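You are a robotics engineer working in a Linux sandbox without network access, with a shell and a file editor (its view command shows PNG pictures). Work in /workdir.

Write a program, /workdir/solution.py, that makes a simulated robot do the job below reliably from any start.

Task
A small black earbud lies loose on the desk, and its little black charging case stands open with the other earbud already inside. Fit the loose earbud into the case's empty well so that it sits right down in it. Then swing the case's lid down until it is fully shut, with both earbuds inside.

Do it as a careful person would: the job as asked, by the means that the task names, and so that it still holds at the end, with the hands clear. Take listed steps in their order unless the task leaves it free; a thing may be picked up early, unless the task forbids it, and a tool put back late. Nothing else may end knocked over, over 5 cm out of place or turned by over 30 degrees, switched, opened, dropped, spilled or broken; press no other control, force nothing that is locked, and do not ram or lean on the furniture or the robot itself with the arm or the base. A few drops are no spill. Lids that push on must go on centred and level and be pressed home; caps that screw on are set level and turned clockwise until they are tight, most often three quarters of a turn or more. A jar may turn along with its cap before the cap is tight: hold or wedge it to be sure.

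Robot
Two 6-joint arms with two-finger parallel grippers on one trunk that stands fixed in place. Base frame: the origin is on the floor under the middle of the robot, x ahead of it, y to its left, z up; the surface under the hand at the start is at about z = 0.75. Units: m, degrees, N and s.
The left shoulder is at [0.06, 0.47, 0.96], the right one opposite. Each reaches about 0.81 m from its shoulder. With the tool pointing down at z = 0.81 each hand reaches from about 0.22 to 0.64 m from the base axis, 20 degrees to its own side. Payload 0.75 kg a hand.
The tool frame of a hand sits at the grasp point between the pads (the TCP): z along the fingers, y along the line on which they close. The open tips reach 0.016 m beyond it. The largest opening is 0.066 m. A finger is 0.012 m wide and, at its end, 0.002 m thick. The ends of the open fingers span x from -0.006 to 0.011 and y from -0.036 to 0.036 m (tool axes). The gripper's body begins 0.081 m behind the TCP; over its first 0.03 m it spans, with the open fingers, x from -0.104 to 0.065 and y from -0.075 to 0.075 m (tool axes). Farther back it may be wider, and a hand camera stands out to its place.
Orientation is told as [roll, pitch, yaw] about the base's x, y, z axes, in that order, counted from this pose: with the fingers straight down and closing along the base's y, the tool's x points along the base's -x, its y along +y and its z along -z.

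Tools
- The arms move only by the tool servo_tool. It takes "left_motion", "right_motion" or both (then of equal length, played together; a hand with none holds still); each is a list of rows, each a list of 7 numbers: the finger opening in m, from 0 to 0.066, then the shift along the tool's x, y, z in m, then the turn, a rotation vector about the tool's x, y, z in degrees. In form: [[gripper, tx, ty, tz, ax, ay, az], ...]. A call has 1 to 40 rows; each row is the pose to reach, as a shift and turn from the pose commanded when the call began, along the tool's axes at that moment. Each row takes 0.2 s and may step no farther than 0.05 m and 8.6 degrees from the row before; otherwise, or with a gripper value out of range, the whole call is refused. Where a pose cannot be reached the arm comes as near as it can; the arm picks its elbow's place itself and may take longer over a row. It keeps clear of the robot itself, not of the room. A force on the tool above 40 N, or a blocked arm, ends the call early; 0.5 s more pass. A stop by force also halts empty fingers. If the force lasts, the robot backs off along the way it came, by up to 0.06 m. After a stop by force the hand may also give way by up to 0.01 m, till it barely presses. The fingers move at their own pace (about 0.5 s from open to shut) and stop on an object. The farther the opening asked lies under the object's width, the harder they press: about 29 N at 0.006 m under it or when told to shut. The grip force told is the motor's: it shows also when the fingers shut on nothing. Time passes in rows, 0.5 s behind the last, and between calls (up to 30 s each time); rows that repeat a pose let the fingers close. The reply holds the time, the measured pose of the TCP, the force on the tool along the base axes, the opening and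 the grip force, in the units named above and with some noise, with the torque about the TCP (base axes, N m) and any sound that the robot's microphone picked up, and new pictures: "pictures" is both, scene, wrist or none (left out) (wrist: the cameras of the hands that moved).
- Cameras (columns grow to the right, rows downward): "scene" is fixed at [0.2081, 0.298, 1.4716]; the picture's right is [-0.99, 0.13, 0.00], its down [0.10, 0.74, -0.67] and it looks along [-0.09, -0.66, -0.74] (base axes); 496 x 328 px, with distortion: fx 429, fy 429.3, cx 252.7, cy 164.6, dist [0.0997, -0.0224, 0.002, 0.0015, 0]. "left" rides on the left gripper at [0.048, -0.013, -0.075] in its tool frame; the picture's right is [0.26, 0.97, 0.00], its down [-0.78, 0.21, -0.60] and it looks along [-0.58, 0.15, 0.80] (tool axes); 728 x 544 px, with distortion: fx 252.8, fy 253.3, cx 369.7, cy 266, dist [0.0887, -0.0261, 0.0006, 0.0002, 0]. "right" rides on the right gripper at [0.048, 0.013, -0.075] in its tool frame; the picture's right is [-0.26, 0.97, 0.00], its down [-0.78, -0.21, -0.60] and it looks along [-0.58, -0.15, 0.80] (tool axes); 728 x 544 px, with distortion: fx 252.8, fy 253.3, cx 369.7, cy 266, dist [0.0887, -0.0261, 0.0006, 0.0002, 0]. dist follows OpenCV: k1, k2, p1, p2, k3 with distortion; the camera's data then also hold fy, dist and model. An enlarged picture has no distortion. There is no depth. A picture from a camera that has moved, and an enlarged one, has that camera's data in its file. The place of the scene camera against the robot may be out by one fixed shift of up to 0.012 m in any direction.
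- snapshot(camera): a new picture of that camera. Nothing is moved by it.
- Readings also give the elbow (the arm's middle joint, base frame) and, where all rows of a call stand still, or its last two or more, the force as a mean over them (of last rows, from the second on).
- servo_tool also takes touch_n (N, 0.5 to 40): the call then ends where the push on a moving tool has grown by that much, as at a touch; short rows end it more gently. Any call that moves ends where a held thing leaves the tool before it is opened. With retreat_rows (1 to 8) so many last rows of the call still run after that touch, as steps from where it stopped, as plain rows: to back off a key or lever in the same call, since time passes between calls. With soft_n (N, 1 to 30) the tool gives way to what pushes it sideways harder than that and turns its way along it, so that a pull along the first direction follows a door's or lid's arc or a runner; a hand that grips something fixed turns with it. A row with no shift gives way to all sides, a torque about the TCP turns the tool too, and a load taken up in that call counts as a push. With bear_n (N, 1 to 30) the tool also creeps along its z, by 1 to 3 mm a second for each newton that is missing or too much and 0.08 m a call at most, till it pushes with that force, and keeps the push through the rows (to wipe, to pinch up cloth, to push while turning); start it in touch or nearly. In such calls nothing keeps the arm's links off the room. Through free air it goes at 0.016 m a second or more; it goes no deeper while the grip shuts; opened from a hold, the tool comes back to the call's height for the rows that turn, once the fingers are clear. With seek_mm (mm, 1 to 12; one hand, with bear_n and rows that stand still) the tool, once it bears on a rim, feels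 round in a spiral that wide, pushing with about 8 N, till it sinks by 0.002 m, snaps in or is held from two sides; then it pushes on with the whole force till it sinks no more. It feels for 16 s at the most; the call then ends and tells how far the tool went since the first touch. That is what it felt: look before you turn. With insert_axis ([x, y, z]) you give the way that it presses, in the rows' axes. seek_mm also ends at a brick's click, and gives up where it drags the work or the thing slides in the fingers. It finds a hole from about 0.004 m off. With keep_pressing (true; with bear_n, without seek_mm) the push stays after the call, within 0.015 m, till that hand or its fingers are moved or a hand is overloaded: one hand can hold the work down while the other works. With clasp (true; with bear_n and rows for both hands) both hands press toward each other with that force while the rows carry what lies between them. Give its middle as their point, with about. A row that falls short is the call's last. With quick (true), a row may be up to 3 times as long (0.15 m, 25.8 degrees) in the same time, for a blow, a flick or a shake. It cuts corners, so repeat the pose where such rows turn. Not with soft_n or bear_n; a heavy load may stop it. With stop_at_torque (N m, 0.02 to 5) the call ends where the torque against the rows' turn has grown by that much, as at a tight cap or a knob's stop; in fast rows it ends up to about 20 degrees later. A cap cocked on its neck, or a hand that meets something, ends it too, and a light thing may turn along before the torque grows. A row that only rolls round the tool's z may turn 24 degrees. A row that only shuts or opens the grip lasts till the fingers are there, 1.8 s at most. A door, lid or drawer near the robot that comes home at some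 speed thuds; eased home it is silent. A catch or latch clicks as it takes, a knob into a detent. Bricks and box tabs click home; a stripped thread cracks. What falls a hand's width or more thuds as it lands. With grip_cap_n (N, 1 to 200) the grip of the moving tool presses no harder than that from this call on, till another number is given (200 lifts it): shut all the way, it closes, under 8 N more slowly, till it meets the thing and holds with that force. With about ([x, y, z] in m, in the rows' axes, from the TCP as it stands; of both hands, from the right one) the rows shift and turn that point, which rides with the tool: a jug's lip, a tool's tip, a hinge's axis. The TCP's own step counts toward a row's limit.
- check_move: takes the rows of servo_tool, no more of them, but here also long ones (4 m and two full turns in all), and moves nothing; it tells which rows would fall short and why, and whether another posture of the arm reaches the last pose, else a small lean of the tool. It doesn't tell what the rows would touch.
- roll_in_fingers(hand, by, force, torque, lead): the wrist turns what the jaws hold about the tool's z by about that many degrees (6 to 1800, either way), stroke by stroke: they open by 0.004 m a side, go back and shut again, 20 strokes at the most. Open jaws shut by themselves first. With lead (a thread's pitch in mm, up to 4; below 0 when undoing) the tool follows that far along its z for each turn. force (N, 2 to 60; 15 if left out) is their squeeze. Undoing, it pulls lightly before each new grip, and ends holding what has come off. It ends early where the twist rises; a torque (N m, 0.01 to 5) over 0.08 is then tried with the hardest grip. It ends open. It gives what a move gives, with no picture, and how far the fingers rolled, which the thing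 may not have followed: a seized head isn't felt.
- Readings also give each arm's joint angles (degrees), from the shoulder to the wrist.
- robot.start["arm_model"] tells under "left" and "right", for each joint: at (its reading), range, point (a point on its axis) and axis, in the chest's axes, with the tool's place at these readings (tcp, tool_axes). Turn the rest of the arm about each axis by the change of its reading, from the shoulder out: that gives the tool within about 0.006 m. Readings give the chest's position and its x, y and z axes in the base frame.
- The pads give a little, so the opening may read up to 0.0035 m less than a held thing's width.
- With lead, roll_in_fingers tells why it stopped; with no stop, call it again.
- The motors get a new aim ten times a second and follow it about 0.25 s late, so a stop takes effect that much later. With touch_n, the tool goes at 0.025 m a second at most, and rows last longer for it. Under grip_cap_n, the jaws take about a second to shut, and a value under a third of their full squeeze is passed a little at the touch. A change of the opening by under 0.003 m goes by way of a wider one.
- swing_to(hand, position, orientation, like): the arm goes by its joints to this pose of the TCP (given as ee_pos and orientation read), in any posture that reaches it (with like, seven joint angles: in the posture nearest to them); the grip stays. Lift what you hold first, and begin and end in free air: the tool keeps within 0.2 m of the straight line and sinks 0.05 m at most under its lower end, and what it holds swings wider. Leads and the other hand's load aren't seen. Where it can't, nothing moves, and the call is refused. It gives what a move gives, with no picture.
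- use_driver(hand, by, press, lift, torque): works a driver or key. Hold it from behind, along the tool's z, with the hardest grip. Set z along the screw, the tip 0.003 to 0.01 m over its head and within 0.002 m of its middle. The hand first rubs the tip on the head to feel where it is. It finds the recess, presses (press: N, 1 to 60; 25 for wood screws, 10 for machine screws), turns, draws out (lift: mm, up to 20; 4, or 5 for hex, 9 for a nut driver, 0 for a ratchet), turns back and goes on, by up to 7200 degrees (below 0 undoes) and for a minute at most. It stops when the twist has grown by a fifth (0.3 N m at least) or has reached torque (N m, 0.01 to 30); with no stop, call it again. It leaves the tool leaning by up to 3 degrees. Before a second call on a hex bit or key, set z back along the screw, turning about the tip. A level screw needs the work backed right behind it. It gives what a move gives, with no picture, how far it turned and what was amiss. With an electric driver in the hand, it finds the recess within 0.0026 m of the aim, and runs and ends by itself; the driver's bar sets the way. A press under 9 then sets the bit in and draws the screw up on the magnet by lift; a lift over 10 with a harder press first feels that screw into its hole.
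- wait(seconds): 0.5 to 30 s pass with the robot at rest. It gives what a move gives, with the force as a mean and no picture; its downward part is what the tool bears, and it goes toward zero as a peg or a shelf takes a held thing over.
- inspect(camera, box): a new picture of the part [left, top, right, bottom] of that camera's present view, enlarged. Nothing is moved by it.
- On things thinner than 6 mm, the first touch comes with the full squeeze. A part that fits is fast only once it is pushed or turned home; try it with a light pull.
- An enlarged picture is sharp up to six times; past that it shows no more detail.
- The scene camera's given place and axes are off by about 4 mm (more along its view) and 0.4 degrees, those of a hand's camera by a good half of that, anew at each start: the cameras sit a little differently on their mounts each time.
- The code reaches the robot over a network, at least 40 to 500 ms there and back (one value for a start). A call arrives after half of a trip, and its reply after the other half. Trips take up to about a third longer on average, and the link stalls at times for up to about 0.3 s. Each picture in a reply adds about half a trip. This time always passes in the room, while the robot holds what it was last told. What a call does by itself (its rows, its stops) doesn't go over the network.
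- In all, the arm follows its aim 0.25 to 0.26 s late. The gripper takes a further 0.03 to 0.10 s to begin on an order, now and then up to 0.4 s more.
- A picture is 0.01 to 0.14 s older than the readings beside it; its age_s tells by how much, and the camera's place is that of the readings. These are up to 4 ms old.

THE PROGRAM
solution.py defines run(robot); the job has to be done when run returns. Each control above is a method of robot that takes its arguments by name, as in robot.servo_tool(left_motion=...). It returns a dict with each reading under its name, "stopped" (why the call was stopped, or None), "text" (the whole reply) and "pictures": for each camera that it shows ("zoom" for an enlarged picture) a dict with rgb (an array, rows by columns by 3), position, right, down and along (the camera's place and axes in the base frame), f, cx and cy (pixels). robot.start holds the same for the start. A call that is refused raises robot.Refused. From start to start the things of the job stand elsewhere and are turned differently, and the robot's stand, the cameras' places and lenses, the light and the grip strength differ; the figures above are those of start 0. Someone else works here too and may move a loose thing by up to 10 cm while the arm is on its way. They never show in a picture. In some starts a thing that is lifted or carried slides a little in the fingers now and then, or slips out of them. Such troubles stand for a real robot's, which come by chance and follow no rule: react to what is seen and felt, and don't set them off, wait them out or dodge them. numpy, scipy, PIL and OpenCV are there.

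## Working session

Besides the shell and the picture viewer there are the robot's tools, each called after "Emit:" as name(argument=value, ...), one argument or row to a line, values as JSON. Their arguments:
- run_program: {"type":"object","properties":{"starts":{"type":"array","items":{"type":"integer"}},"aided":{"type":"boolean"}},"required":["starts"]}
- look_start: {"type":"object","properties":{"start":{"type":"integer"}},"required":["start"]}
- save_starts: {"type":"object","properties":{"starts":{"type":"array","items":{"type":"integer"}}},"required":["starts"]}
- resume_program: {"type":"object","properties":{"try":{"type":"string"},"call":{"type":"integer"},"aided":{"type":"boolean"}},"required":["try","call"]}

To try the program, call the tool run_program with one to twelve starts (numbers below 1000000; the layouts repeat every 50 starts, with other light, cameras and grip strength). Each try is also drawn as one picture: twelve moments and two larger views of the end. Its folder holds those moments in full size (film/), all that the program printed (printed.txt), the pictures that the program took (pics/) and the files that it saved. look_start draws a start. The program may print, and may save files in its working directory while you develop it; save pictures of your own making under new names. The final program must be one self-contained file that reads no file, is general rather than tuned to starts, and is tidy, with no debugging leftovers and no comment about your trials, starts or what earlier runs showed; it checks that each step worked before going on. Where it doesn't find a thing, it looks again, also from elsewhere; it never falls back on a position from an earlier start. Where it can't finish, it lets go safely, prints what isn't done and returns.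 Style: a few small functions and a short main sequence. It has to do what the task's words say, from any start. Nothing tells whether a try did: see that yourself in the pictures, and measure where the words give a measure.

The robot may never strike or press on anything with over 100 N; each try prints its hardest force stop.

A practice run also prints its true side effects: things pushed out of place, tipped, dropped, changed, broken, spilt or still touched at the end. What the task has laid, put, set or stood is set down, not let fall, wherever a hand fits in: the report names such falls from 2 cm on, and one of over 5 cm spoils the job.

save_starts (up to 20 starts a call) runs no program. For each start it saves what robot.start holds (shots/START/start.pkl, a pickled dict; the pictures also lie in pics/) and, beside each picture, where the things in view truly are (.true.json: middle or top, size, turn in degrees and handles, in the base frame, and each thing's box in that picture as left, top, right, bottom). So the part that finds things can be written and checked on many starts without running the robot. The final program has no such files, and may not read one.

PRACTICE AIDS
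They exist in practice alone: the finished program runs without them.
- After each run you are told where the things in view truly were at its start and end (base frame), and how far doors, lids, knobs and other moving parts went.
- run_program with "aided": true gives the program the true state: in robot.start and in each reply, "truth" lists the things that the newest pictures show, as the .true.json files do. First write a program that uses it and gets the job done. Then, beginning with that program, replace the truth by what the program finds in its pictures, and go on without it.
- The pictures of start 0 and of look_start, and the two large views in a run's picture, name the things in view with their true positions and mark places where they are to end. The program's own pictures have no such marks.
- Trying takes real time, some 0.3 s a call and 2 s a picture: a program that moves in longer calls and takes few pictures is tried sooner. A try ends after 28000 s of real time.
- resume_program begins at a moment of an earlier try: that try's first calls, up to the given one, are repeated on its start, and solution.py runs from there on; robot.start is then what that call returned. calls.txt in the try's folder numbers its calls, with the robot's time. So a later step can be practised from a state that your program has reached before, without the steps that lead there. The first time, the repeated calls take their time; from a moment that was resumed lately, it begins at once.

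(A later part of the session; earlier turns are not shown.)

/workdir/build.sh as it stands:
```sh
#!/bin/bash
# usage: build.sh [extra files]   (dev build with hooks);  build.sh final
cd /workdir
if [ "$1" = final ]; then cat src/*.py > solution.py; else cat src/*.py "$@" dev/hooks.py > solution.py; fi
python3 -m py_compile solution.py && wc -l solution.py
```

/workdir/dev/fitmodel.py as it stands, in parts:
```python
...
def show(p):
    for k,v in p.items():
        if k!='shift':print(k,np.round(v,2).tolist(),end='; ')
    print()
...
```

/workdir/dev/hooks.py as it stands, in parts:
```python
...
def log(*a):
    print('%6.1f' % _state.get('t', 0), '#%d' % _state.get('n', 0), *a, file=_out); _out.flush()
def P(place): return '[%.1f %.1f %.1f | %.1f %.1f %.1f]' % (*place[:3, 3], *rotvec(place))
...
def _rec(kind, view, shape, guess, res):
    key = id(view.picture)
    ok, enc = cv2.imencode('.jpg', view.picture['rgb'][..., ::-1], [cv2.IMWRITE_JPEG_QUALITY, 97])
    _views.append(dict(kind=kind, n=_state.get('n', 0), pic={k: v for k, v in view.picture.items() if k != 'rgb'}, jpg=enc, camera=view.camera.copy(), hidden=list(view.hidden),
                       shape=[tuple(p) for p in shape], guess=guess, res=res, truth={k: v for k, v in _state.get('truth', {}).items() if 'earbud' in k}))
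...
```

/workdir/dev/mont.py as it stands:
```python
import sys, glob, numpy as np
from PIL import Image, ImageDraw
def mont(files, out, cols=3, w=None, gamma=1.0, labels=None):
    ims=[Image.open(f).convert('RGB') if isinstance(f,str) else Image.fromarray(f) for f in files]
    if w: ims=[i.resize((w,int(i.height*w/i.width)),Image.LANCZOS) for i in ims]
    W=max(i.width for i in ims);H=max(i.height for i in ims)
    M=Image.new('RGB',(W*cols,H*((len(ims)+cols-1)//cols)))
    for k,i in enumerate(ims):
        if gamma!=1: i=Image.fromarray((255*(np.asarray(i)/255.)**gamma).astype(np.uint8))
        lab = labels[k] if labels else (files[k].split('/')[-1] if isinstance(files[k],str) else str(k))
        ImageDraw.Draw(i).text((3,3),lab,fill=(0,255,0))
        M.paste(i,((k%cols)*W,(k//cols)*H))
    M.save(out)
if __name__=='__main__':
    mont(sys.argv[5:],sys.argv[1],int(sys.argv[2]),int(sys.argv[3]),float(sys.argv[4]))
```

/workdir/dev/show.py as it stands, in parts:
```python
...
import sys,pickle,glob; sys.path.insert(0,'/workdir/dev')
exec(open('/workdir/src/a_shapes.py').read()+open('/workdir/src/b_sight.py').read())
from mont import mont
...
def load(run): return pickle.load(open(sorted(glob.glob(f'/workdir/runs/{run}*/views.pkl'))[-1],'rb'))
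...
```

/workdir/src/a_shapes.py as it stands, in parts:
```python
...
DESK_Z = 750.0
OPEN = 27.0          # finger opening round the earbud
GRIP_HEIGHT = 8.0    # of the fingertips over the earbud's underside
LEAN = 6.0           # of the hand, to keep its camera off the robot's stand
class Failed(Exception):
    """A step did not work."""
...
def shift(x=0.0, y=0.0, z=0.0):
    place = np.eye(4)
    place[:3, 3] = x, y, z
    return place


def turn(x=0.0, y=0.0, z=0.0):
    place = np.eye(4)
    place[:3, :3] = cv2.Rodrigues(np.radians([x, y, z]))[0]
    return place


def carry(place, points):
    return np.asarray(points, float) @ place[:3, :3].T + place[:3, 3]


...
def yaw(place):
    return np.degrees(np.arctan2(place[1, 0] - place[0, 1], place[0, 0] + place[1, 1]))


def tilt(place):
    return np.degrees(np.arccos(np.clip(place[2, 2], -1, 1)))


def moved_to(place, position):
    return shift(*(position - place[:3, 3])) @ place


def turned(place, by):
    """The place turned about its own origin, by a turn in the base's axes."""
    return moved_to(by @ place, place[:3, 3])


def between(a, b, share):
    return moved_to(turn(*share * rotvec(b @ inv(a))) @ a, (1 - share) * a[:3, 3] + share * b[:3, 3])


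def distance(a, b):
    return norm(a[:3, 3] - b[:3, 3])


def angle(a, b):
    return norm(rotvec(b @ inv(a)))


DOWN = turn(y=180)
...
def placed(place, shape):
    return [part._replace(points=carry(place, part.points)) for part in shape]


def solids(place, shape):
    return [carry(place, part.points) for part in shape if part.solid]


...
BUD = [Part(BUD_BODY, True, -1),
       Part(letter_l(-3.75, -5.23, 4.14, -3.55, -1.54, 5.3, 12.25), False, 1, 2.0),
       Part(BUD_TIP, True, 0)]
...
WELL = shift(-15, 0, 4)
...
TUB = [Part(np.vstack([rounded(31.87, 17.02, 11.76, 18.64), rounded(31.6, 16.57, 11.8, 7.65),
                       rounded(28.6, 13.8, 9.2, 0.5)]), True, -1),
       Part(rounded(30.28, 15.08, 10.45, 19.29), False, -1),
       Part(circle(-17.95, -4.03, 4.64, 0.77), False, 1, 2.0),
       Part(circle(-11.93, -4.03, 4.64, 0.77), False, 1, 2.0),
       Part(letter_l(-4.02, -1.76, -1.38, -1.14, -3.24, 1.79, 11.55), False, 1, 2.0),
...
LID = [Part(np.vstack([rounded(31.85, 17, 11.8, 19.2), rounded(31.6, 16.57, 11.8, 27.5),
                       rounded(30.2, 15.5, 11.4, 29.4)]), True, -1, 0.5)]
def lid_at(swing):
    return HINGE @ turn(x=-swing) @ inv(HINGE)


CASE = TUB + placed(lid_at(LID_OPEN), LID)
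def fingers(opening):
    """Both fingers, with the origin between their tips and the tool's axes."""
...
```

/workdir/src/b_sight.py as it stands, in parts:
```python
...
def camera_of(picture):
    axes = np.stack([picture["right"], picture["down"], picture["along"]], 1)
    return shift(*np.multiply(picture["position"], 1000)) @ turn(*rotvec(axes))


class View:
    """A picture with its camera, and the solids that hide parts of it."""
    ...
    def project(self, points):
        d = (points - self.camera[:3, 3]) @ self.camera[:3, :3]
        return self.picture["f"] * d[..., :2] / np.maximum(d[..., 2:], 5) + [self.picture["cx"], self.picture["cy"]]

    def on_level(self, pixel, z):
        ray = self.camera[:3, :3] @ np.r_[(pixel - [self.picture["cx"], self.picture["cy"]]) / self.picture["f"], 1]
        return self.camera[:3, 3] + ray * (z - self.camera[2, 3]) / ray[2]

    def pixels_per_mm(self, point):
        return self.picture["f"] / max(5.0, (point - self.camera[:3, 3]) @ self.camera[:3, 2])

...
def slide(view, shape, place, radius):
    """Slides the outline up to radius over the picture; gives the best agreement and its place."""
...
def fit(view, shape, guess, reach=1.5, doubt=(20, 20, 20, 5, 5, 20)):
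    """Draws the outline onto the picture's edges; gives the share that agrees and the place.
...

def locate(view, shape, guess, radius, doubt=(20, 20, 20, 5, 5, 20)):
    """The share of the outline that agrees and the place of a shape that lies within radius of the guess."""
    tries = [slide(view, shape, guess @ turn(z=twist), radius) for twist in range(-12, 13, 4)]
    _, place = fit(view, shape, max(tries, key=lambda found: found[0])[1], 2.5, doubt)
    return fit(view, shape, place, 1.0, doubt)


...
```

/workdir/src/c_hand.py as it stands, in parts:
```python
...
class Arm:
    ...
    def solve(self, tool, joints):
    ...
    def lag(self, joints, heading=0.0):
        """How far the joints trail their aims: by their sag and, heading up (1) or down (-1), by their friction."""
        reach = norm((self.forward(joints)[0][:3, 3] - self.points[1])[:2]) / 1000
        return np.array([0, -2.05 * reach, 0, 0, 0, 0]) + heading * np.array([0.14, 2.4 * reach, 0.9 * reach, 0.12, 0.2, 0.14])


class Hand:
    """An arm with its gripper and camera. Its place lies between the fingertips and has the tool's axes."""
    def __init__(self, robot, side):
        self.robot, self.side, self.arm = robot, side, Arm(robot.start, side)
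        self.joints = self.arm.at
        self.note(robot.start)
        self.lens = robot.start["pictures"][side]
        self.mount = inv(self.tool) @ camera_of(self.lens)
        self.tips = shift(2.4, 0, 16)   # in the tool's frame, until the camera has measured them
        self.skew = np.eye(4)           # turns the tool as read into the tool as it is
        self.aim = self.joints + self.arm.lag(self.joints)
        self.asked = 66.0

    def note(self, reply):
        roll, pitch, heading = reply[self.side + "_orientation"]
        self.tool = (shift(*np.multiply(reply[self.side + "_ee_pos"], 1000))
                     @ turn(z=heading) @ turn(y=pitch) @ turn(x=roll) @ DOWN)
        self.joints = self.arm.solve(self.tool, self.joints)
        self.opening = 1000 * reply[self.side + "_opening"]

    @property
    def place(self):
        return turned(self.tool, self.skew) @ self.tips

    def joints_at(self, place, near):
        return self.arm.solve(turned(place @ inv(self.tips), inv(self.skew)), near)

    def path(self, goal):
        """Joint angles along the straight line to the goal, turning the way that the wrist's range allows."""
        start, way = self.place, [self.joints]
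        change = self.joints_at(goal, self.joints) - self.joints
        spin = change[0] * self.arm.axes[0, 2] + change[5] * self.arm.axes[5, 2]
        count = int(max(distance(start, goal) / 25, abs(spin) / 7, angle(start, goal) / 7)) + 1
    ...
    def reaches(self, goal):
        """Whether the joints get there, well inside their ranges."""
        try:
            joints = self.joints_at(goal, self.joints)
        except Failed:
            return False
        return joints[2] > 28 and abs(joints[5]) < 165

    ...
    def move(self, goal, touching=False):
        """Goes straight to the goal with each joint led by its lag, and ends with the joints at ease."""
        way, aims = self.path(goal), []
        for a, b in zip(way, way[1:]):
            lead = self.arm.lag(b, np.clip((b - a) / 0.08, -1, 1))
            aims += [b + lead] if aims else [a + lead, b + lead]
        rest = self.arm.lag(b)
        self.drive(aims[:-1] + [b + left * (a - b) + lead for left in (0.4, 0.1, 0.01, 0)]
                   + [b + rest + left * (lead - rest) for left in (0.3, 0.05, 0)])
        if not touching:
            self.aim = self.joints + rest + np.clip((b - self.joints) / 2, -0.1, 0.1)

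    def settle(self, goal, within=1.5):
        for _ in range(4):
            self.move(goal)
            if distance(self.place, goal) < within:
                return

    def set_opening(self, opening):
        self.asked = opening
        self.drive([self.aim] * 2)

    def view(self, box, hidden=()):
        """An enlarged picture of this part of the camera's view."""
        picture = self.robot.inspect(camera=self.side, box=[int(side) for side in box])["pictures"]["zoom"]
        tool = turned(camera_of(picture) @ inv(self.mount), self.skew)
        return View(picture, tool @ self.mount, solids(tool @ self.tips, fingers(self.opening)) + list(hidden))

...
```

View /tmp/m.png

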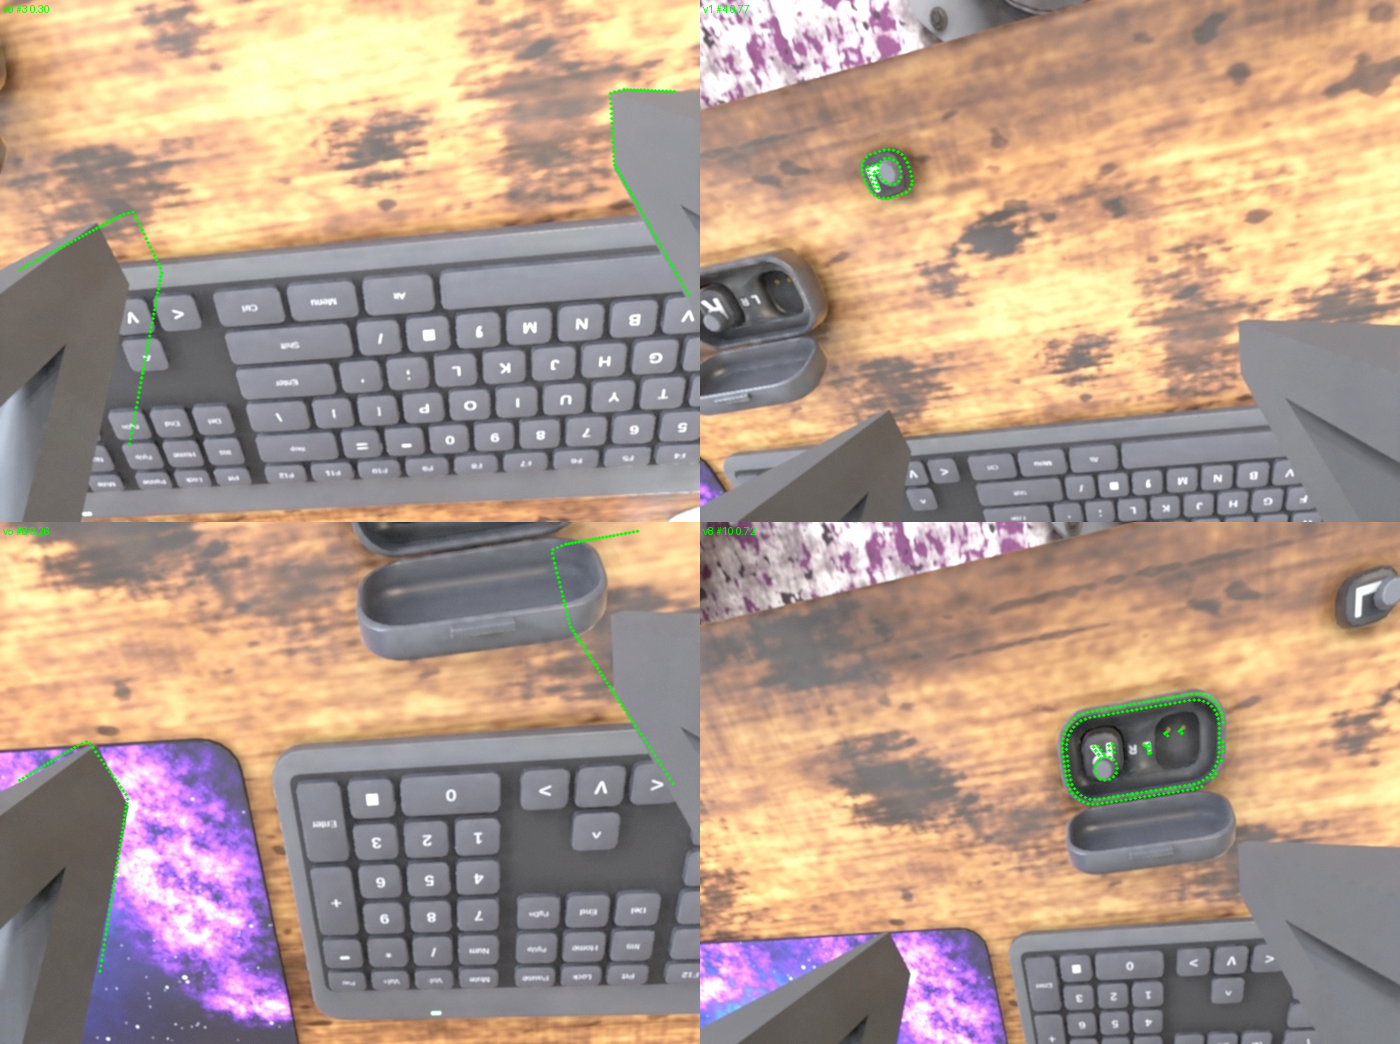

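```bash
cd /workdir; python3 - <<'E'
s=open('src/b_sight.py').read()
a=s.index('def locate(')
s=s[:a]+'''def locate(view, shape, guess, radius, twists=(-10, -5, 0, 5, 10), doubt=(20, 20, 20, 5, 5, 20)):
    """The share of the outline that agrees and the place of a shape that lies within radius of the guess."""
    tries = [slide(view, shape, shift(*nearer * (view.camera - guess)[:3, 3]) @ guess @ turn(z=twist), radius)
             for twist in twists for nearer in (-0.04, 0, 0.04)]
    _, place = fit(view, shape, max(tries, key=lambda found: found[0])[1], 2.5, doubt)
    return fit(view, shape, place, 1.0, doubt)


def search(view, shape):
    """The three likeliest places of a shape that stands anywhere on the desk in the picture."""
    spots = [view.on_level(np.array([u, v]), DESK_Z) for u in np.linspace(0, view.size[0], 9)[1::2]
             for v in np.linspace(0, view.size[1], 7)[1::2]]
    tries = [slide(view, shape, shift(*spot) @ turn(z=twist), 100 / view.pixels_per_mm(spot))
             for spot in spots for twist in range(0, 360, 15)]
    best = []
    for score, place in sorted(tries, key=lambda found: -found[0])[:40]:
        if all(distance(place, other) > 10 or angle(place, other) > 35 for _, other in best):
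            best.append((score, place))
    return best[:3]
'''
open('src/b_sight.py','w').write(s)

s=open('src/c_hand.py').read()
s=s.replace("np.array([0.14, 2.4 * reach, 0.9 * reach, 0.12, 0.2, 0.14])","np.array([0.14, 0.5 + 1.45 * reach, 0.42, 0.12, 0.2, 0.14])")
s=s.replace("np.clip((b - self.joints) / 2, -0.1, 0.1)","np.clip((b - self.joints) / 2, -0.25, 0.25)")
s=s.replace("joints[2] > 28 and abs(joints[5]) < 165","joints[2] > 38 and abs(joints[5]) < 160")
a=s.index('    def view(self')
s=s[:a]+'''    def view(self, box):
        """An enlarged picture of this part of the camera's view."""
        picture = self.robot.inspect(camera=self.side, box=[int(side) for side in box])["pictures"]["zoom"]
        self.tool = camera_of(picture) @ inv(self.mount)
        self.joints = self.arm.solve(self.tool, self.joints)
        return View(picture, self.camera, solids(self.place, fingers(self.opening)))

    def view_of(self, shape, place, margin):
        """An enlarged picture of a shape, with a margin round it."""
        whole = View(self.lens, self.camera)
        pixels = whole.project(np.vstack(solids(place, shape)))
        half = np.ptp(pixels, axis=0) / 2 + margin * whole.pixels_per_mm(place[:3, 3]) + 4
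        half = np.array([4, 3]) * np.clip(max(half / [4, 3]), 15.2, 80)
        middle = np.clip((pixels.min(0) + pixels.max(0)) / 2, half, whole.size - half)
        return self.view([*middle - half, *middle + half])

    def look(self, shape, guess, radius):
        """The place of a shape that should lie within radius of the guess."""
        for _ in range(2):
            share, place = locate(self.view_of(shape, guess, radius), shape, guess, radius)
            if share > 0.5:
                return place
        raise Failed("a thing is not to be seen where it should be")

    def measure_tips(self):
        """Finds the open fingertips in the camera's picture."""
        view, shape = self.view([245, 150, 495, 338]), fingers(self.opening)
        view.hidden = []
        share, place = locate(view, shape, self.place, 6, [0], (9, 9, 9, 0.01, 0.01, 0.01))
        if share > 0.55:
            self.tips, self.measured = self.tips @ inv(self.place) @ place, True

    def level(self, place):
        """Corrects the readings by the seeming tilt of a thing that stands on the desk; gives its place."""
        righting = turn(*0.7 * np.degrees(np.cross(place[:3, 2], [0, 0, 1])))
        self.skew = righting @ self.skew
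        return upright(shift(*self.tool[:3, 3]) @ righting @ shift(*-self.tool[:3, 3]) @ place)
'''
s=s.replace('''    def joints_at(self''','''    @property
    def camera(self):
        return turned(self.tool, self.skew) @ self.mount

    def joints_at(self''')
s=s.replace("        self.asked = 66.0\n","        self.asked, self.measured = 66.0, False\n")
open('src/c_hand.py','w').write(s)
s=open('src/a_shapes.py').read()
s=s.replace('''def between(a''','''def upright(place):
    """The place of a thing that stands on the desk, without its seeming tilt."""
    return shift(*carry(place, [0, 0, 10])) @ turn(z=yaw(place)) @ shift(z=-10)


def between(a''')
s=s.replace("GRIP_HEIGHT = 8.0 ","GRIP_HEIGHT = 7.5 ")
open('src/a_shapes.py','w').write(s)
E
cat > src/d_steps.py <<'E'


# ---------------------------------------------------------------- steps

def grip_of(twist, lean):
    """A place of the fingertips in the earbud's axes."""
    return shift(z=GRIP_HEIGHT) @ turn(z=twist) @ turn(y=lean) @ DOWN


def lookout(x, y, roll=0):
    return shift(x, y, DESK_Z + 150) @ turn(x=roll) @ turn(y=15) @ DOWN


def find(hand, shape, lookouts, name):
    """Looks for a thing on the desk from one place after another."""
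    hand.set_opening(66)
    for place in lookouts:
        hand.move(place)
        if not hand.measured:
            hand.measure_tips()
        view = hand.view([182, 30, 546, 303])
        share, place = max((locate(view, shape, guess, 3) for _, guess in search(view, shape[:7])), key=lambda found: found[0])
        if share > 0.5:
            share, place = locate(hand.view_of(shape, place, 5), shape, place, 3)
            if share > 0.6:
                return hand.level(place)
    raise Failed(f"the {name} is not to be found")


def approach(hand, bud, grip, height, within, radius):
    """Brings the fingertips to this height over their grip by sight; gives the earbud's place."""
    for _ in range(6):
        hand.move(shift(z=height) @ bud @ grip)
        bud = hand.level(hand.look(BUD, bud, radius))
        if distance(hand.place, shift(z=height) @ bud @ grip) < within:
            return bud
    raise Failed("the hand does not come to rest over the earbud")


def pick(hand, bud, grip):
    """Grips the earbud and lifts it a little; gives its place in the hand."""
    hand.move(shift(z=70) @ bud @ grip)
    bud = hand.level(hand.look(BUD, bud, 25))
    hand.set_opening(OPEN)
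    for height, within, radius in ((45, 5, 10), (15, 2, 6), (0, 1.5, 4)):
        bud = approach(hand, bud, grip, height, within, radius)
    hand.set_opening(10)
    hand.move(shift(z=12) @ hand.place)
    if not 12 < hand.opening < 20:
        raise Failed("the fingers hold nothing")
    return look_in_hand(hand, inv(grip))


def look_in_hand(hand, held):
    place = hand.look(BUD, hand.place @ held, 5)
    return inv(hand.place) @ place


def insert(hand, case, held):
    beside = case @ shift(-70, 0, 12) @ inv(held)
    hand.move(moved_to(hand.place, beside[:3, 3]))
    hand.move(beside)
    case = hand.level(hand.look(CASE, case, 20))
    held = look_in_hand(hand, held)
    hand.move(case @ shift(-55, 0, 26) @ inv(held))
    for height, within in ((22, 2), (12, 0.9)):
        for _ in range(6):
            hand.move(case @ WELL @ shift(z=height) @ inv(held))
            case = hand.level(hand.look(CASE, case, 5))
            held = look_in_hand(hand, held)
            off = inv(case @ WELL) @ hand.place @ held
            log('off', P(off), 'held', P(held))
            if norm(off[:2, 3]) < within:
                break
    hand.move(case @ WELL @ shift(z=1) @ inv(held), touching=True)
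    case = hand.look(CASE, case, 5); held = look_in_hand(hand, held); log('off', P(inv(case @ WELL) @ hand.place @ held), 'held', P(held))
    hand.set_opening(21)
    hand.move(shift(z=25) @ hand.place)
    case = hand.look(CASE, case, 5)
    log('seated', P(inv(case @ WELL) @ hand.look(BUD, case @ WELL, 4)))


def run(robot):
    right, left = Hand(robot, "right"), Hand(robot, "left")
    left.move(shift(300, 250, DESK_Z + 235) @ DOWN)
    case = find(right, CASE, [lookout(270, -170), lookout(270, -60)], "case")
    bud = find(right, BUD, [lookout(270, -30), lookout(270, -170)], "earbud")
    log('tips', right.measured, P(right.tips))
    held = pick(right, bud, grip_of(90, LEAN))
    log('held', P(held))
    insert(right, case, held)
E
./build.sh
```

```text
651 solution.py
```

Emit:
run_program(
  starts=[12],
  aided=true,
)

```text
start 12: the program ran to its end; ended at 84 s after 49 calls; force stops 0; side effects: none; picture: runs/015_start12/film.png
truly, at the start (base frame, m): left earbud middle [0.281, -0.005, 0.759], turned -43.0 degrees; left earbud well top [0.28, -0.135, 0.754], turned -88.0 degrees; earbud case lid middle [0.309, -0.15, 0.784], turned to 105.0 degrees (shut 0.0, open 105.0); keyboard right alt key middle [0.389, -0.01, 0.759], slid to -0.0 (shut 0.0, open 0.002); keyboard menu key middle [0.387, -0.038, 0.759], slid to -0.0 (shut 0.0, open 0.002); keyboard right control key middle [0.386, -0.066, 0.759], slid to -0.0 (shut 0.0, open 0.002); keyboard slash key middle [0.407, -0.021, 0.759], slid to -0.0 (shut 0.0, open 0.002); keyboard dot key middle [0.408, -0.002, 0.759], slid to -0.0 (shut 0.0, open 0.002); keyboard comma key middle [0.409, 0.016, 0.759], slid to -0.0 (shut 0.0, open 0.002); keyboard right shift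 key middle [0.405, -0.055, 0.759], slid to -0.0 (shut 0.0, open 0.002); keyboard left arrow key middle [0.384, -0.093, 0.759], slid to -0.0 (shut 0.0, open 0.002); keyboard space key middle [0.393, 0.064, 0.759], slid to -0.0 (shut 0.0, open 0.002); keyboard m key middle [0.41, 0.035, 0.759], slid to -0.0 (shut 0.0, open 0.002); keyboard semicolon key middle [0.426, -0.012, 0.759], slid to -0.0 (shut 0.0, open 0.002); keyboard quote key middle [0.425, -0.031, 0.759], slid to -0.0 (shut 0.0, open 0.002); keyboard n key middle [0.411, 0.053, 0.759], slid to -0.0 (shut 0.0, open 0.002)
truly, at the end (base frame, m): left earbud middle [0.281, -0.133, 0.763], turned -89.0 degrees; left earbud well top [0.281, -0.132, 0.754], turned -87.0 degrees; earbud case lid middle [0.31, -0.146, 0.784], turned to 105.0 degrees (shut 0.0, open 105.0); earbud case middle [0.281, -0.147, 0.759], turned -89.0 degrees; right earbud middle [0.28, -0.162, 0.763], turned -89.0 degrees; keyboard right arrow key middle [0.382, -0.13, 0.759], slid to -0.0 (shut 0.0, open 0.002); keyboard keypad zero key middle [0.38, -0.163, 0.759], slid to -0.0 (shut 0.0, open 0.002); keyboard down arrow key middle [0.383, -0.112, 0.759], slid to -0.0 (shut 0.0, open 0.002); keyboard left arrow key middle [0.384, -0.093, 0.759], slid to -0.0 (shut 0.0, open 0.002); keyboard keypad dot key middle [0.379, -0.19, 0.759], slid to -0.0 (shut 0.0, open 0.002); keyboard keypad one key middle [0.399, -0.155, 0.759], slid to -0.0 (shut 0.0, open 0.002); keyboard up arrow key middle [0.402, -0.113, 0.759], slid to -0.0 (shut 0.0, open 0.002); keyboard keypad two key middle [0.398, -0.173, 0.759], slid to -0.0 (shut 0.0, open 0.002); keyboard right control key middle [0.386, -0.066, 0.759], slid to -0.0 (shut 0.0, open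 0.002); keyboard keypad three key middle [0.397, -0.191, 0.759], slid to -0.0 (shut 0.0, open 0.002); keyboard keypad enter key middle [0.387, -0.209, 0.759], slid to -0.0 (shut 0.0, open 0.002)
truly, parts that move: earbud case lid turns from 0 (shut) to 105 (open) degrees: 105 at the start, 105 to 105 on the way, 105 at the end; keyboard right alt key slides from 0 (shut) to 2 (open) mm: -0 at the start, -0 to -0 on the way, -0 at the end; keyboard menu key slides from 0 (shut) to 2 (open) mm: -0 at the start, -0 to -0 on the way, -0 at the end; keyboard right control key slides from 0 (shut) to 2 (open) mm: -0 at the start, -0 to -0 on the way, -0 at the end; keyboard slash key slides from 0 (shut) to 2 (open) mm: -0 at the start, -0 to -0 on the way, -0 at the end; keyboard dot key slides from 0 (shut) to 2 (open) mm: -0 at the start, -0 to -0 on the way, -0 at the end; keyboard comma key slides from 0 (shut) to 2 (open) mm: -0 at the start, -0 to -0 on the way, -0 at the end; keyboard right shift key slides from 0 (shut) to 2 (open) mm: -0 at the start, -0 to -0 on the way, -0 at the end
```

```bash
cd /workdir; cut -c8-190 runs/015*/log.txt | awk '!/truth/ || $0!=prev {print} /truth/{prev=$0}' | sed 's/#[0-9]*    truth/truth/' | uniq | head -110
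```

```text
#1 move l [300.0 250.0 985.0 | yaw 0.0 tilt 0.0] d 271.6 err [-0.73  0.08 -0.7 ] [-0.1  0.1 -0.1] F [-2.6, 3.4, -4.1]
#2 opening 66 -> 66.10000000000001 0.0 [281.7 -306.5 991.2 | yaw 0.1 tilt 0.3]
#3 move r [270.0 -170.0 900.0 | yaw 0.0 tilt 15.0] d 164.6 err [ 0.01 -0.4  -1.22] [-0.39  0.1   0.  ] F [2.0, 3.2, -0.5]
truth ([0.281, -0.005, 0.759], -43.0, 0) ([0.28, -0.15, 0.759], -90.0, 0) 105.0
#4 locate v0 4 share 0.86 [268.2 -170.7 893.8 | -0.1 -164.9 0.5] vs guess [0.6 0.1 5.2 | -0.0 0.0 0.0]
truth ([0.281, -0.005, 0.759], -43.0, 0) ([0.28, -0.15, 0.759], -90.0, 0) 105.0
#5 search v1 7 4.4s 0.44 [282.6 -157.9 750.0 | -0.0 -0.0 -90.0] 0.43 [281.6 -156.1 750.0 | 0.0 0.0 90.0] 0.36 [292.5 -159.2 750.0 | 0.0 0.0 120.0]
#5 locate v2 8 share 0.84 [285.0 -156.1 740.8 | 0.4 -1.2 -82.0] vs guess [-1.8 2.4 -9.2 | 1.1 -0.5 8.0]
#5 locate v3 8 share 0.44 [283.9 -156.6 743.2 | -1.6 -0.0 94.9] vs guess [-0.5 -2.3 -6.8 | -1.0 1.0 4.9]
#5 locate v4 8 share 0.27 [287.1 -158.8 773.4 | 2.3 4.9 126.2] vs guess [3.0 4.4 23.4 | 4.4 0.4 6.2]
truth ([0.281, -0.005, 0.759], -43.0, 0) ([0.28, -0.15, 0.759], -90.0, 0) 105.0
#6 locate v5 8 share 0.77 [285.5 -156.1 741.7 | 0.4 -2.1 -82.5] vs guess [0.1 0.5 0.9 | 0.5 -0.6 -0.5]
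#7 opening 66 -> 66.10000000000001 0.2 [267.8 -170.0 894.3 | yaw 0.0 tilt 16.2]
#8 move r [270.0 -30.0 900.0 | yaw 0.0 tilt 15.0] d 140.2 err [ 1.53 -0.62 -2.16] [-0.39  0.1   0.17] F [-5.5, -11.1, -4.3]
truth ([0.281, -0.005, 0.759], -43.0, 0) ([0.28, -0.15, 0.759], -90.0, 0) 105.0
#9 search v6 3 3.9s 0.76 [283.1 -7.7 750.0 | 0.0 0.0 -30.0] 0.55 [285.0 -9.0 750.0 | -0.0 -0.0 -120.0] 0.54 [207.9 -156.5 750.0 | -0.0 -0.0 -165.0]
#9 locate v7 3 share 0.90 [284.7 -7.5 737.0 | 0.5 -1.6 -34.1] vs guess [1.3 1.0 -13.0 | 0.8 -1.4 -4.1]
#9 locate v8 3 share 0.57 [284.5 -8.3 740.0 | -0.3 3.2 -118.1] vs guess [-0.3 -0.7 -10.0 | -2.5 1.1 1.8]
#9 locate v9 3 share 0.63 [205.3 -162.4 738.3 | -2.5 4.7 -175.9] vs guess [4.0 5.1 -11.7 | -3.3 -1.2 -11.0]
truth ([0.281, -0.005, 0.759], -43.0, 0) ([0.28, -0.15, 0.759], -90.0, 0) 105.0
#10 locate v10 3 share 0.92 [284.7 -7.7 737.3 | -0.5 -0.1 -35.7] vs guess [0.1 -0.1 0.4 | -1.4 1.1 -1.5]
#10 tips True [3.0 0.1 21.2 | -0.0 0.0 0.0]
#11 move r [284.9 -6.6 815.0 | yaw 54.3 tilt 6.0] d 88.1 err [ 0.21 -0.52 -2.18] [-0.24  0.07  0.04] F [-2.1, -3.7, -2.6]
truth ([0.281, -0.005, 0.759], -43.0, 0) None 105.0
#12 locate v11 3 share 0.93 [286.1 -8.1 741.5 | -0.7 -0.2 -35.3] vs guess [1.9 -0.6 4.0 | -0.6 -0.4 0.4]
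#13 opening 27.0 -> 26.9 0.1 [285.3 -6.7 813.0 | yaw 54.4 tilt 5.8]
#14 move r [286.2 -7.3 793.9 | yaw 54.7 tilt 6.0] d 19.1 err [ 0.23 -0.64 -0.95] [-0.22  0.03  0.12] F [-1.9, -3.5, -1.2]
truth ([0.281, -0.005, 0.759], -43.0, 0) None 105.0
#15 locate v12 3 share 0.92 [286.0 -7.2 741.9 | 0.1 0.0 -35.2] vs guess [-0.1 -0.1 0.4 | 0.1 0.0 0.1]
#16 move r [286.0 -7.3 764.4 | yaw 54.8 tilt 6.0] d 28.7 err [-0.75  0.79  0.32] [-0.    0.08 -0.16] F [2.5, 7.4, -0.8]
truth ([0.281, -0.005, 0.759], -43.0, 0) None 105.0
#17 locate v13 3 share 0.96 [285.3 -7.3 742.0 | 0.1 -0.1 -35.2] vs guess [-0.6 -0.4 0.1 | 0.2 -0.1 0.1]
#18 move r [285.2 -7.4 749.5 | yaw 54.8 tilt 6.0] d 15.2 err [ 0.28 -0.46  0.19] [0.02 0.14 0.06] F [-1.0, -1.4, -0.9]
truth ([0.281, -0.005, 0.759], -43.0, 0) None 105.0
#19 locate v14 3 share 0.92 [284.8 -7.3 741.8 | -0.1 -0.3 -35.1] vs guess [-0.3 -0.2 -0.2 | -0.0 -0.3 0.1]
#20 opening 10 -> 15.0 19.6 [285.6 -7.5 750.0 | yaw 54.8 tilt 6.0]
#21 move r [285.6 -7.5 762.0 | yaw 54.8 tilt 6.0] d 12.0 err [ 0.26  0.1  -1.81] [ 0.03 -0.14  0.11] F [6.9, 14.9, -2.7]
truth ([0.282, -0.005, 0.77], -43.0, 0) None 105.0
#22 locate v15 3 share 0.96 [285.5 -7.4 752.7 | -0.2 -0.0 -35.1] vs guess [-0.2 -0.2 0.0 | -0.3 -0.4 -0.0]
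#22 held [-1.3 -0.1 7.1 | -124.2 124.2 -5.8]
#23 move r [272.1 -84.7 760.9 | yaw 54.9 tilt 5.9] d 78.0 err [ 0.41  0.29 -0.23] [ 0.09 -0.08 -0.26] F [3.9, 5.6, -1.3]
#24 move r [272.1 -84.7 760.9 | yaw 7.5 tilt 5.7] d 0.6 err [-0.31  0.78  0.07] [0.24 0.03 0.1 ] F [1.3, 0.8, -3.0]
truth ([0.269, -0.082, 0.77], -91.0, 0) ([0.28, -0.15, 0.759], -90.0, 0) 105.0
#25 locate v16 8 share 0.72 [289.1 -144.3 748.0 | -0.1 1.9 -81.2] vs guess [-8.7 8.5 6.3 | -1.2 1.2 1.2]
truth ([0.269, -0.082, 0.771], -91.0, 0) ([0.28, -0.15, 0.759], -90.0, 0) 105.0
#26 locate v17 3 share 0.97 [272.5 -85.1 753.3 | 0.2 -1.6 -82.2] vs guess [0.2 -0.1 0.1 | 0.2 -0.2 0.0]
#27 move r [280.7 -90.4 782.2 | yaw 8.7 tilt 6.0] d 24.1 err [-0.2   0.27  0.98] [-0.02  0.04 -0.17] F [-1.4, -3.8, -2.0]
#28 move r [286.8 -130.0 782.2 | yaw 8.7 tilt 6.0] d 40.3 err [-1.31 -0.16 -0.61] [-0.13  0.12  0.04] F [-1.5, -2.1, -3.7]
truth ([0.283, -0.127, 0.791], -90.0, 1) ([0.28, -0.15, 0.759], -90.0, 0) 105.0
#29 locate v18 8 share 0.53 [286.3 -151.9 745.7 | 0.9 -1.5 -81.6] vs guess [6.6 -4.4 -3.3 | 1.5 -0.5 -0.4]
truth ([0.284, -0.127, 0.791], -90.0, 1) ([0.28, -0.15, 0.759], -90.0, 0) 105.0
#30 locate v19 3 share 0.89 [285.9 -129.9 774.3 | -0.6 0.6 -81.2] vs guess [-0.1 0.3 0.2 | 0.5 -0.2 -0.0]
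#30 off [-6.5 3.9 24.5 | -0.7 0.0 0.4] held [-1.4 -0.2 7.1 | -123.7 123.6 -6.3]
#31 move r [282.3 -136.9 778.9 | yaw 8.4 tilt 6.5] d 8.0 err [-0.7  -1.12  0.1 ] [-0.06  0.12  0.01] F [-4.5, -5.2, -3.5]
truth ([0.28, -0.135, 0.788], -90.0, 1) ([0.28, -0.15, 0.759], -90.0, 0) 105.0
#32 locate v20 8 share 0.81 [284.3 -153.2 742.7 | -0.1 -0.6 -81.6] vs guess [1.4 -1.1 -3.0 | 0.2 -0.5 0.1]
truth ([0.28, -0.135, 0.788], -90.0, 1) ([0.28, -0.15, 0.759], -90.0, 0) 105.0
#33 locate v21 3 share 0.90 [281.8 -137.9 772.0 | -0.2 0.4 -81.7] vs guess [-0.1 0.1 0.1 | -0.0 -0.1 -0.0]
#33 off [-0.1 0.0 25.4 | -0.4 0.2 -0.1] held [-1.4 -0.2 7.1 | -123.7 123.6 -6.1]
#34 move r [281.2 -138.1 765.8 | yaw 8.5 tilt 6.4] d 13.4 err [-0.21 -0.89  0.36] [-0.23  0.02  0.25] F [-2.3, -4.4, -3.7]
truth ([0.279, -0.136, 0.775], -90.0, 0) ([0.28, -0.15, 0.759], -90.0, 0) 105.0
#35 locate v22 8 share 0.81 [284.1 -152.8 742.4 | -0.4 -0.5 -81.5] vs guess [-0.1 0.1 -0.2 | 0.1 -0.6 0.0]
truth ([0.279, -0.136, 0.775], -90.0, 0) ([0.28, -0.15, 0.759], -90.0, 0) 105.0
#36 locate v23 3 share 0.87 [281.5 -138.9 758.8 | 0.3 0.4 -81.3] vs guess [-0.2 0.1 0.2 | 0.1 0.2 0.0]
#36 off [1.2 -0.5 12.5 | -0.0 0.4 0.3] held [-1.4 -0.1 7.0 | -123.7 123.7 -6.4]
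#37 move r [281.2 -137.7 765.5 | yaw 8.5 tilt 6.5] d 1.4 err [1.3  1.3  1.12] [ 0.13 -0.25 -0.25] F [4.3, 5.3, -1.8]
truth ([0.281, -0.134, 0.776], -90.0, 0) ([0.28, -0.15, 0.759], -90.0, 0) 105.0
#38 locate v24 8 share 0.83 [284.5 -152.6 742.3 | -0.1 -0.1 -81.6] vs guess [0.1 0.5 -0.0 | -0.1 -0.1 -0.1]
truth ([0.281, -0.134, 0.776], -90.0, 0) ([0.28, -0.15, 0.759], -90.0, 0) 105.0
#39 locate v25 3 share 0.87 [282.9 -136.6 759.1 | 0.2 -0.1 -81.8] vs guess [0.1 -0.0 -0.0 | -0.1 -0.1 -0.0]
#39 off [-0.9 0.7 12.9 | 0.2 0.0 -0.2] held [-1.4 -0.2 7.0 | -123.7 123.6 -6.1]
#40 move r [281.7 -137.6 765.4 | yaw 8.5 tilt 6.4] d 1.4 err [0.47 0.06 0.6 ] [ 0.23  0.1  -0.15] F [0.6, -0.5, -1.8]
truth ([0.28, -0.135, 0.775], -90.0, 0) ([0.28, -0.15, 0.759], -90.0, 0) 105.0
#41 locate v26 8 share 0.81 [284.1 -152.5 742.3 | -0.1 0.0 -81.5] vs guess [-0.0 -0.4 0.1 | -0.1 -0.0 0.0]
truth ([0.28, -0.135, 0.775], -90.0, 0) ([0.28, -0.15, 0.759], -90.0, 0) 105.0
#42 locate v27 3 share 0.88 [282.6 -137.7 758.7 | 0.1 0.2 -81.7] vs guess [-0.1 0.0 0.1 | 0.1 0.0 -0.0]
#42 off [0.1 0.6 12.4 | -0.0 0.2 -0.2] held [-1.4 -0.2 7.0 | -123.7 123.5 -6.2]
#43 move r [281.3 -137.7 754.5 | yaw 8.5 tilt 6.5] d 11.4 err [0.21 0.1  0.75] [0.05 0.08 0.03] F [-4.4, -6.9, -2.1]
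truth ([0.28, -0.135, 0.764], -90.0, 0) ([0.28, -0.15, 0.759], -90.0, 0) 105.0
#44 locate v28 8 share 0.82 [284.3 -152.3 742.4 | 0.2 -0.1 -81.5] vs guess [-0.2 0.2 0.1 | 0.2 0.1 0.1]
truth ([0.28, -0.135, 0.764], -90.0, 0) ([0.28, -0.15, 0.759], -90.0, 0) 105.0
#45 locate v29 3 share 0.76 [280.7 -137.4 748.3 | -3.6 5.0 -81.3] vs guess [-0.4 -1.1 0.2 | -5.4 1.3 0.1]
#45 off [-0.3 -1.4 1.9 | -5.7 1.3 0.1] held [-0.1 0.1 7.1 | -127.0 127.1 -1.7]
#46 opening 21 -> 20.8 0.0 [281.9 -137.3 755.5 | yaw 8.6 tilt 6.5]
#47 move r [281.9 -137.3 780.5 | yaw 8.6 tilt 6.5] d 25.0 err [0.76 1.08 0.58] [ 0.23 -0.17  0.07] F [6.0, 9.0, -1.6]
truth ([0.281, -0.133, 0.763], -89.0, 0) ([0.281, -0.147, 0.759], -89.0, 0) 105.0
#48 locate v30 8 share 0.78 [285.2 -148.7 742.5 | 0.1 0.1 -80.7] vs guess [-3.4 1.4 0.1 | -0.2 0.1 0.8]
truth ([0.281, -0.133, 0.763], -89.0, 0) ([0.281, -0.147, 0.759], -89.0, 0) 105.0
#49 locate v31 3 share 0.72 [281.2 -135.6 746.0 | -6.0 5.0 -81.0] vs guess [1.3 -1.8 -0.5 | -7.2 -0.2 -0.5]
#49 seated [1.3 -1.8 -0.5 | -7.2 -0.2 -0.5]
```

```bash
cd /workdir; python3 dev/show.py 015 3 520 0 14 15 16 18 26 29 30 31
```

```text
(no output)
```

View /tmp/m.png

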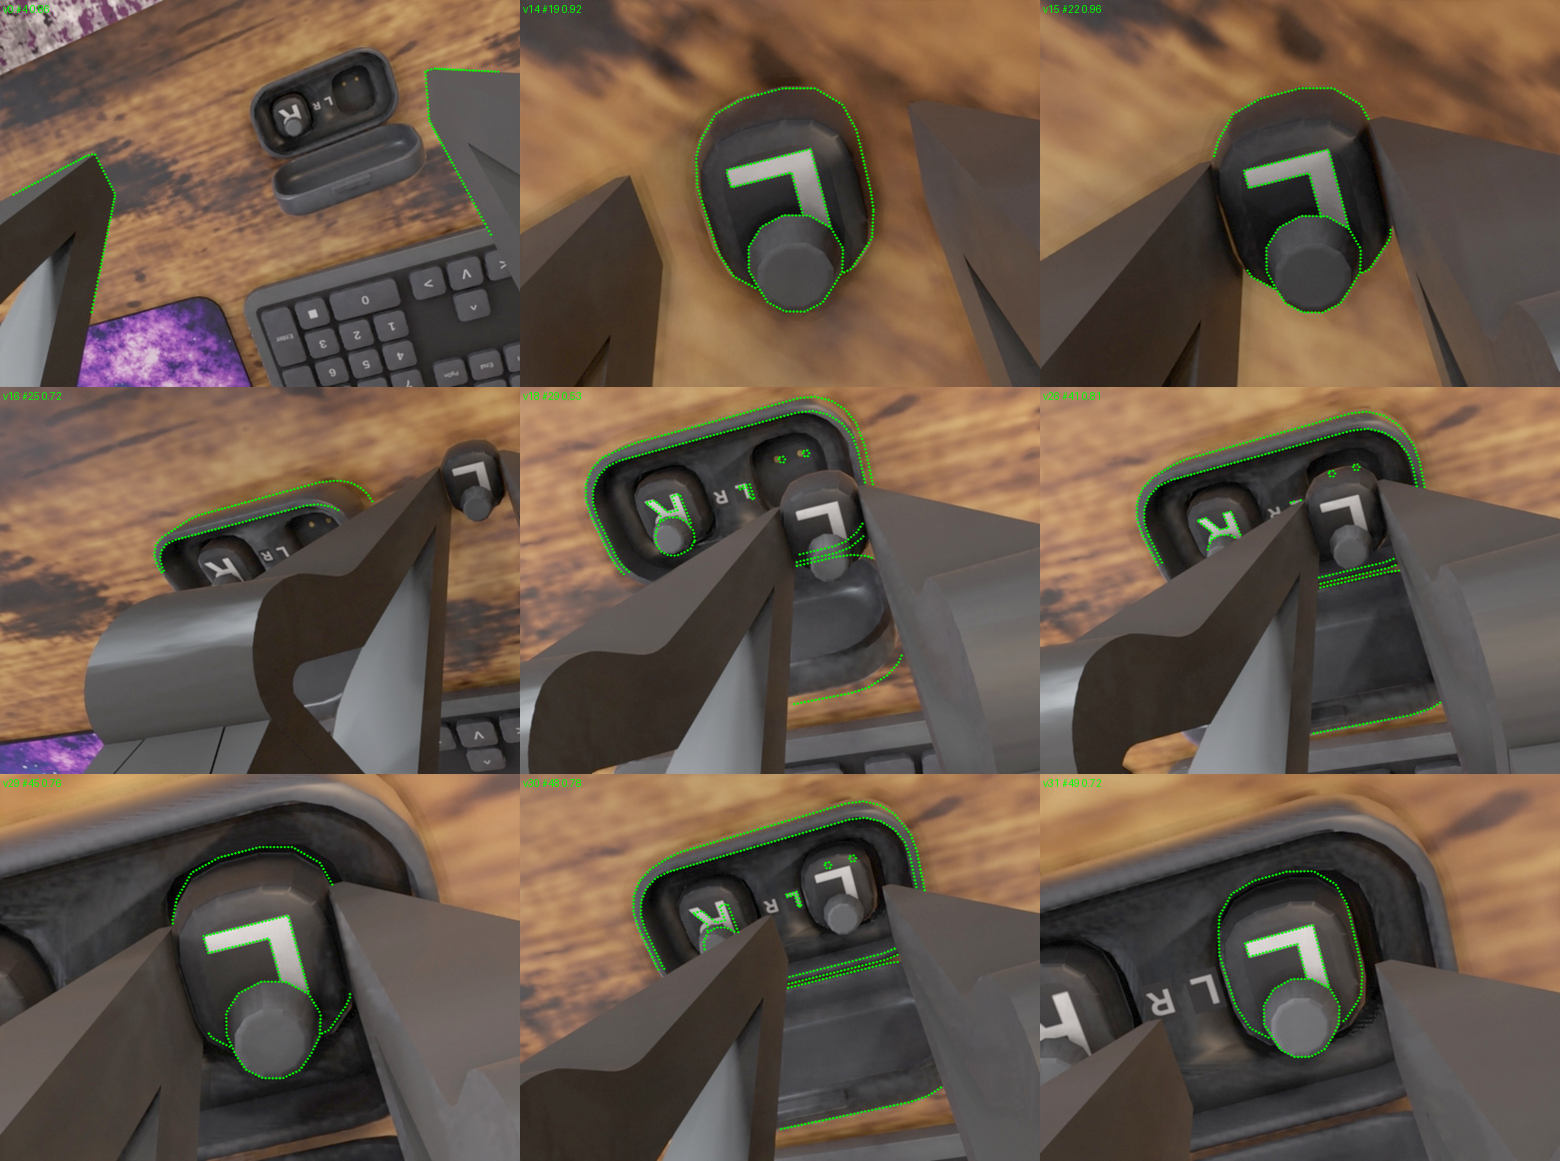

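```bash
cd /workdir; cat > /tmp/t.py <<'E'
exec(open('dev/show.py').read().split("if __name__")[0])
V=load('015')
for name,sh in (('top',[BUD[0]._replace(weight=0)]+BUD[1:]),('tone0',[BUD[0]._replace(weight=0.3,tone=0)]+BUD[1:])):
  print(name)
  for k in (14,15,17,19,21,23,25,27,29,31):
    r=V[k]; v,_=view_of(r); s,p=locate(v,sh,r['guess'],4); print(k,'%.2f'%s,P(inv(r['guess'])@p), P(inv(r['res'][1])@p))
E
python3 /tmp/t.py
cat > dev/e10.py <<'E'

def run(robot):
    right, left = Hand(robot, "right"), Hand(robot, "left")
    left.move(shift(300, 250, DESK_Z + 235) @ DOWN)
    case = find(right, CASE, [lookout(270, -170), lookout(270, -60)], "case")
    def at(y, z): return case @ shift(0, y, z) @ turn(z=90) @ turn(y=LEAN) @ DOWN
    right.move(at(15, 75)); case = right.level(right.look(CASE, case, 20))
    right.set_opening(12)
    right.move(at(50, 62)); case = right.level(right.look(CASE, case, 8))
    right.settle(at(48, 40))
    for sw in (105, 95, 85, 70, 55, 40, 25, 12, 3, -5):
        _, y, z = carry(lid_at(sw), [0, -8, 29.4])
        right.move(at(y + 5, z), touching=sw < 10)
        log('swing', sw, _state['reply']['text'][:0])
        v = right.view_of(CASE, case, 5); _rec('pic', v, TUB + placed(lid_at(sw), LID), None, (0, case))
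    log(_state['reply']['text'])
    right.move(shift(z=10) @ right.place)
    for y, z in ((10, 45), (30, 60)):
        right.move(at(y, z))
        v = right.view_of(TUB, case, 10); _rec('pic', v, TUB[:1] + LID, None, (0, case))
E
./build.sh dev/e10.py
```

```text
top
14 0.97 [-0.3 -0.1 0.3 | 1.1 -0.6 -0.0] [0.0 0.1 0.5 | 1.2 -0.3 -0.1]
15 0.96 [-0.2 0.2 0.2 | 1.3 -0.7 -0.0] [0.1 0.4 0.1 | 1.7 -0.3 -0.0]
17 0.96 [0.2 0.1 0.2 | 1.3 -0.3 0.0] [0.0 0.2 0.1 | 1.0 -0.1 -0.0]
19 0.93 [-0.1 0.4 0.4 | 1.2 0.1 0.0] [-0.1 0.1 0.2 | 0.7 0.2 0.1]
21 0.94 [-0.2 0.4 0.3 | 1.1 0.2 0.1] [-0.1 0.2 0.2 | 1.2 0.3 0.1]
23 0.96 [-0.2 0.4 0.3 | 1.2 0.5 0.1] [-0.1 0.2 0.1 | 1.1 0.2 0.1]
25 0.94 [0.0 0.2 0.1 | 1.0 0.2 0.1] [-0.1 0.2 0.2 | 1.1 0.4 0.1]
27 0.95 [-0.2 0.3 0.2 | 1.3 0.5 0.2] [-0.1 0.3 0.1 | 1.3 0.4 0.2]
29 0.97 [-0.2 0.4 0.3 | 1.0 0.5 0.2] [0.2 1.5 0.2 | 6.4 -0.8 0.2]
31 0.99 [1.0 -0.1 0.4 | 0.6 0.9 0.3] [-0.3 1.5 1.1 | 7.7 1.1 0.8]
tone0
14 0.94 [-0.3 -0.3 0.0 | 0.0 -0.4 0.0] [-0.0 -0.1 0.2 | 0.0 -0.1 -0.0]
15 0.96 [-0.2 -0.2 -0.0 | -0.3 -0.4 -0.0] [0.0 0.0 -0.0 | 0.1 -0.0 -0.0]
17 0.97 [0.2 -0.1 0.1 | 0.3 -0.2 0.0] [-0.0 0.0 0.0 | 0.1 0.0 0.0]
19 0.94 [-0.2 -0.2 0.4 | -1.2 0.2 0.0] [-0.1 -0.5 0.1 | -1.7 0.4 0.0]
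21 0.94 [-0.2 -0.3 0.2 | -1.7 0.4 0.0] [-0.1 -0.4 0.1 | -1.7 0.5 0.0]
23 0.96 [-0.3 -0.3 0.2 | -1.7 0.6 0.0] [-0.1 -0.4 0.0 | -1.8 0.4 -0.0]
25 0.94 [0.0 -0.5 0.1 | -1.7 0.3 -0.0] [-0.1 -0.4 0.1 | -1.6 0.4 0.0]
27 0.95 [-0.2 -0.4 0.2 | -1.6 0.5 0.0] [-0.1 -0.4 0.1 | -1.7 0.5 0.0]
29 0.96 [-0.2 -0.2 0.2 | -1.6 0.6 0.1] [0.2 0.9 0.1 | 3.8 -0.7 0.0]
31 0.94 [1.0 -0.5 0.4 | -1.1 1.1 0.3] [-0.4 1.1 1.0 | 6.1 1.3 0.8]
671 solution.py
```

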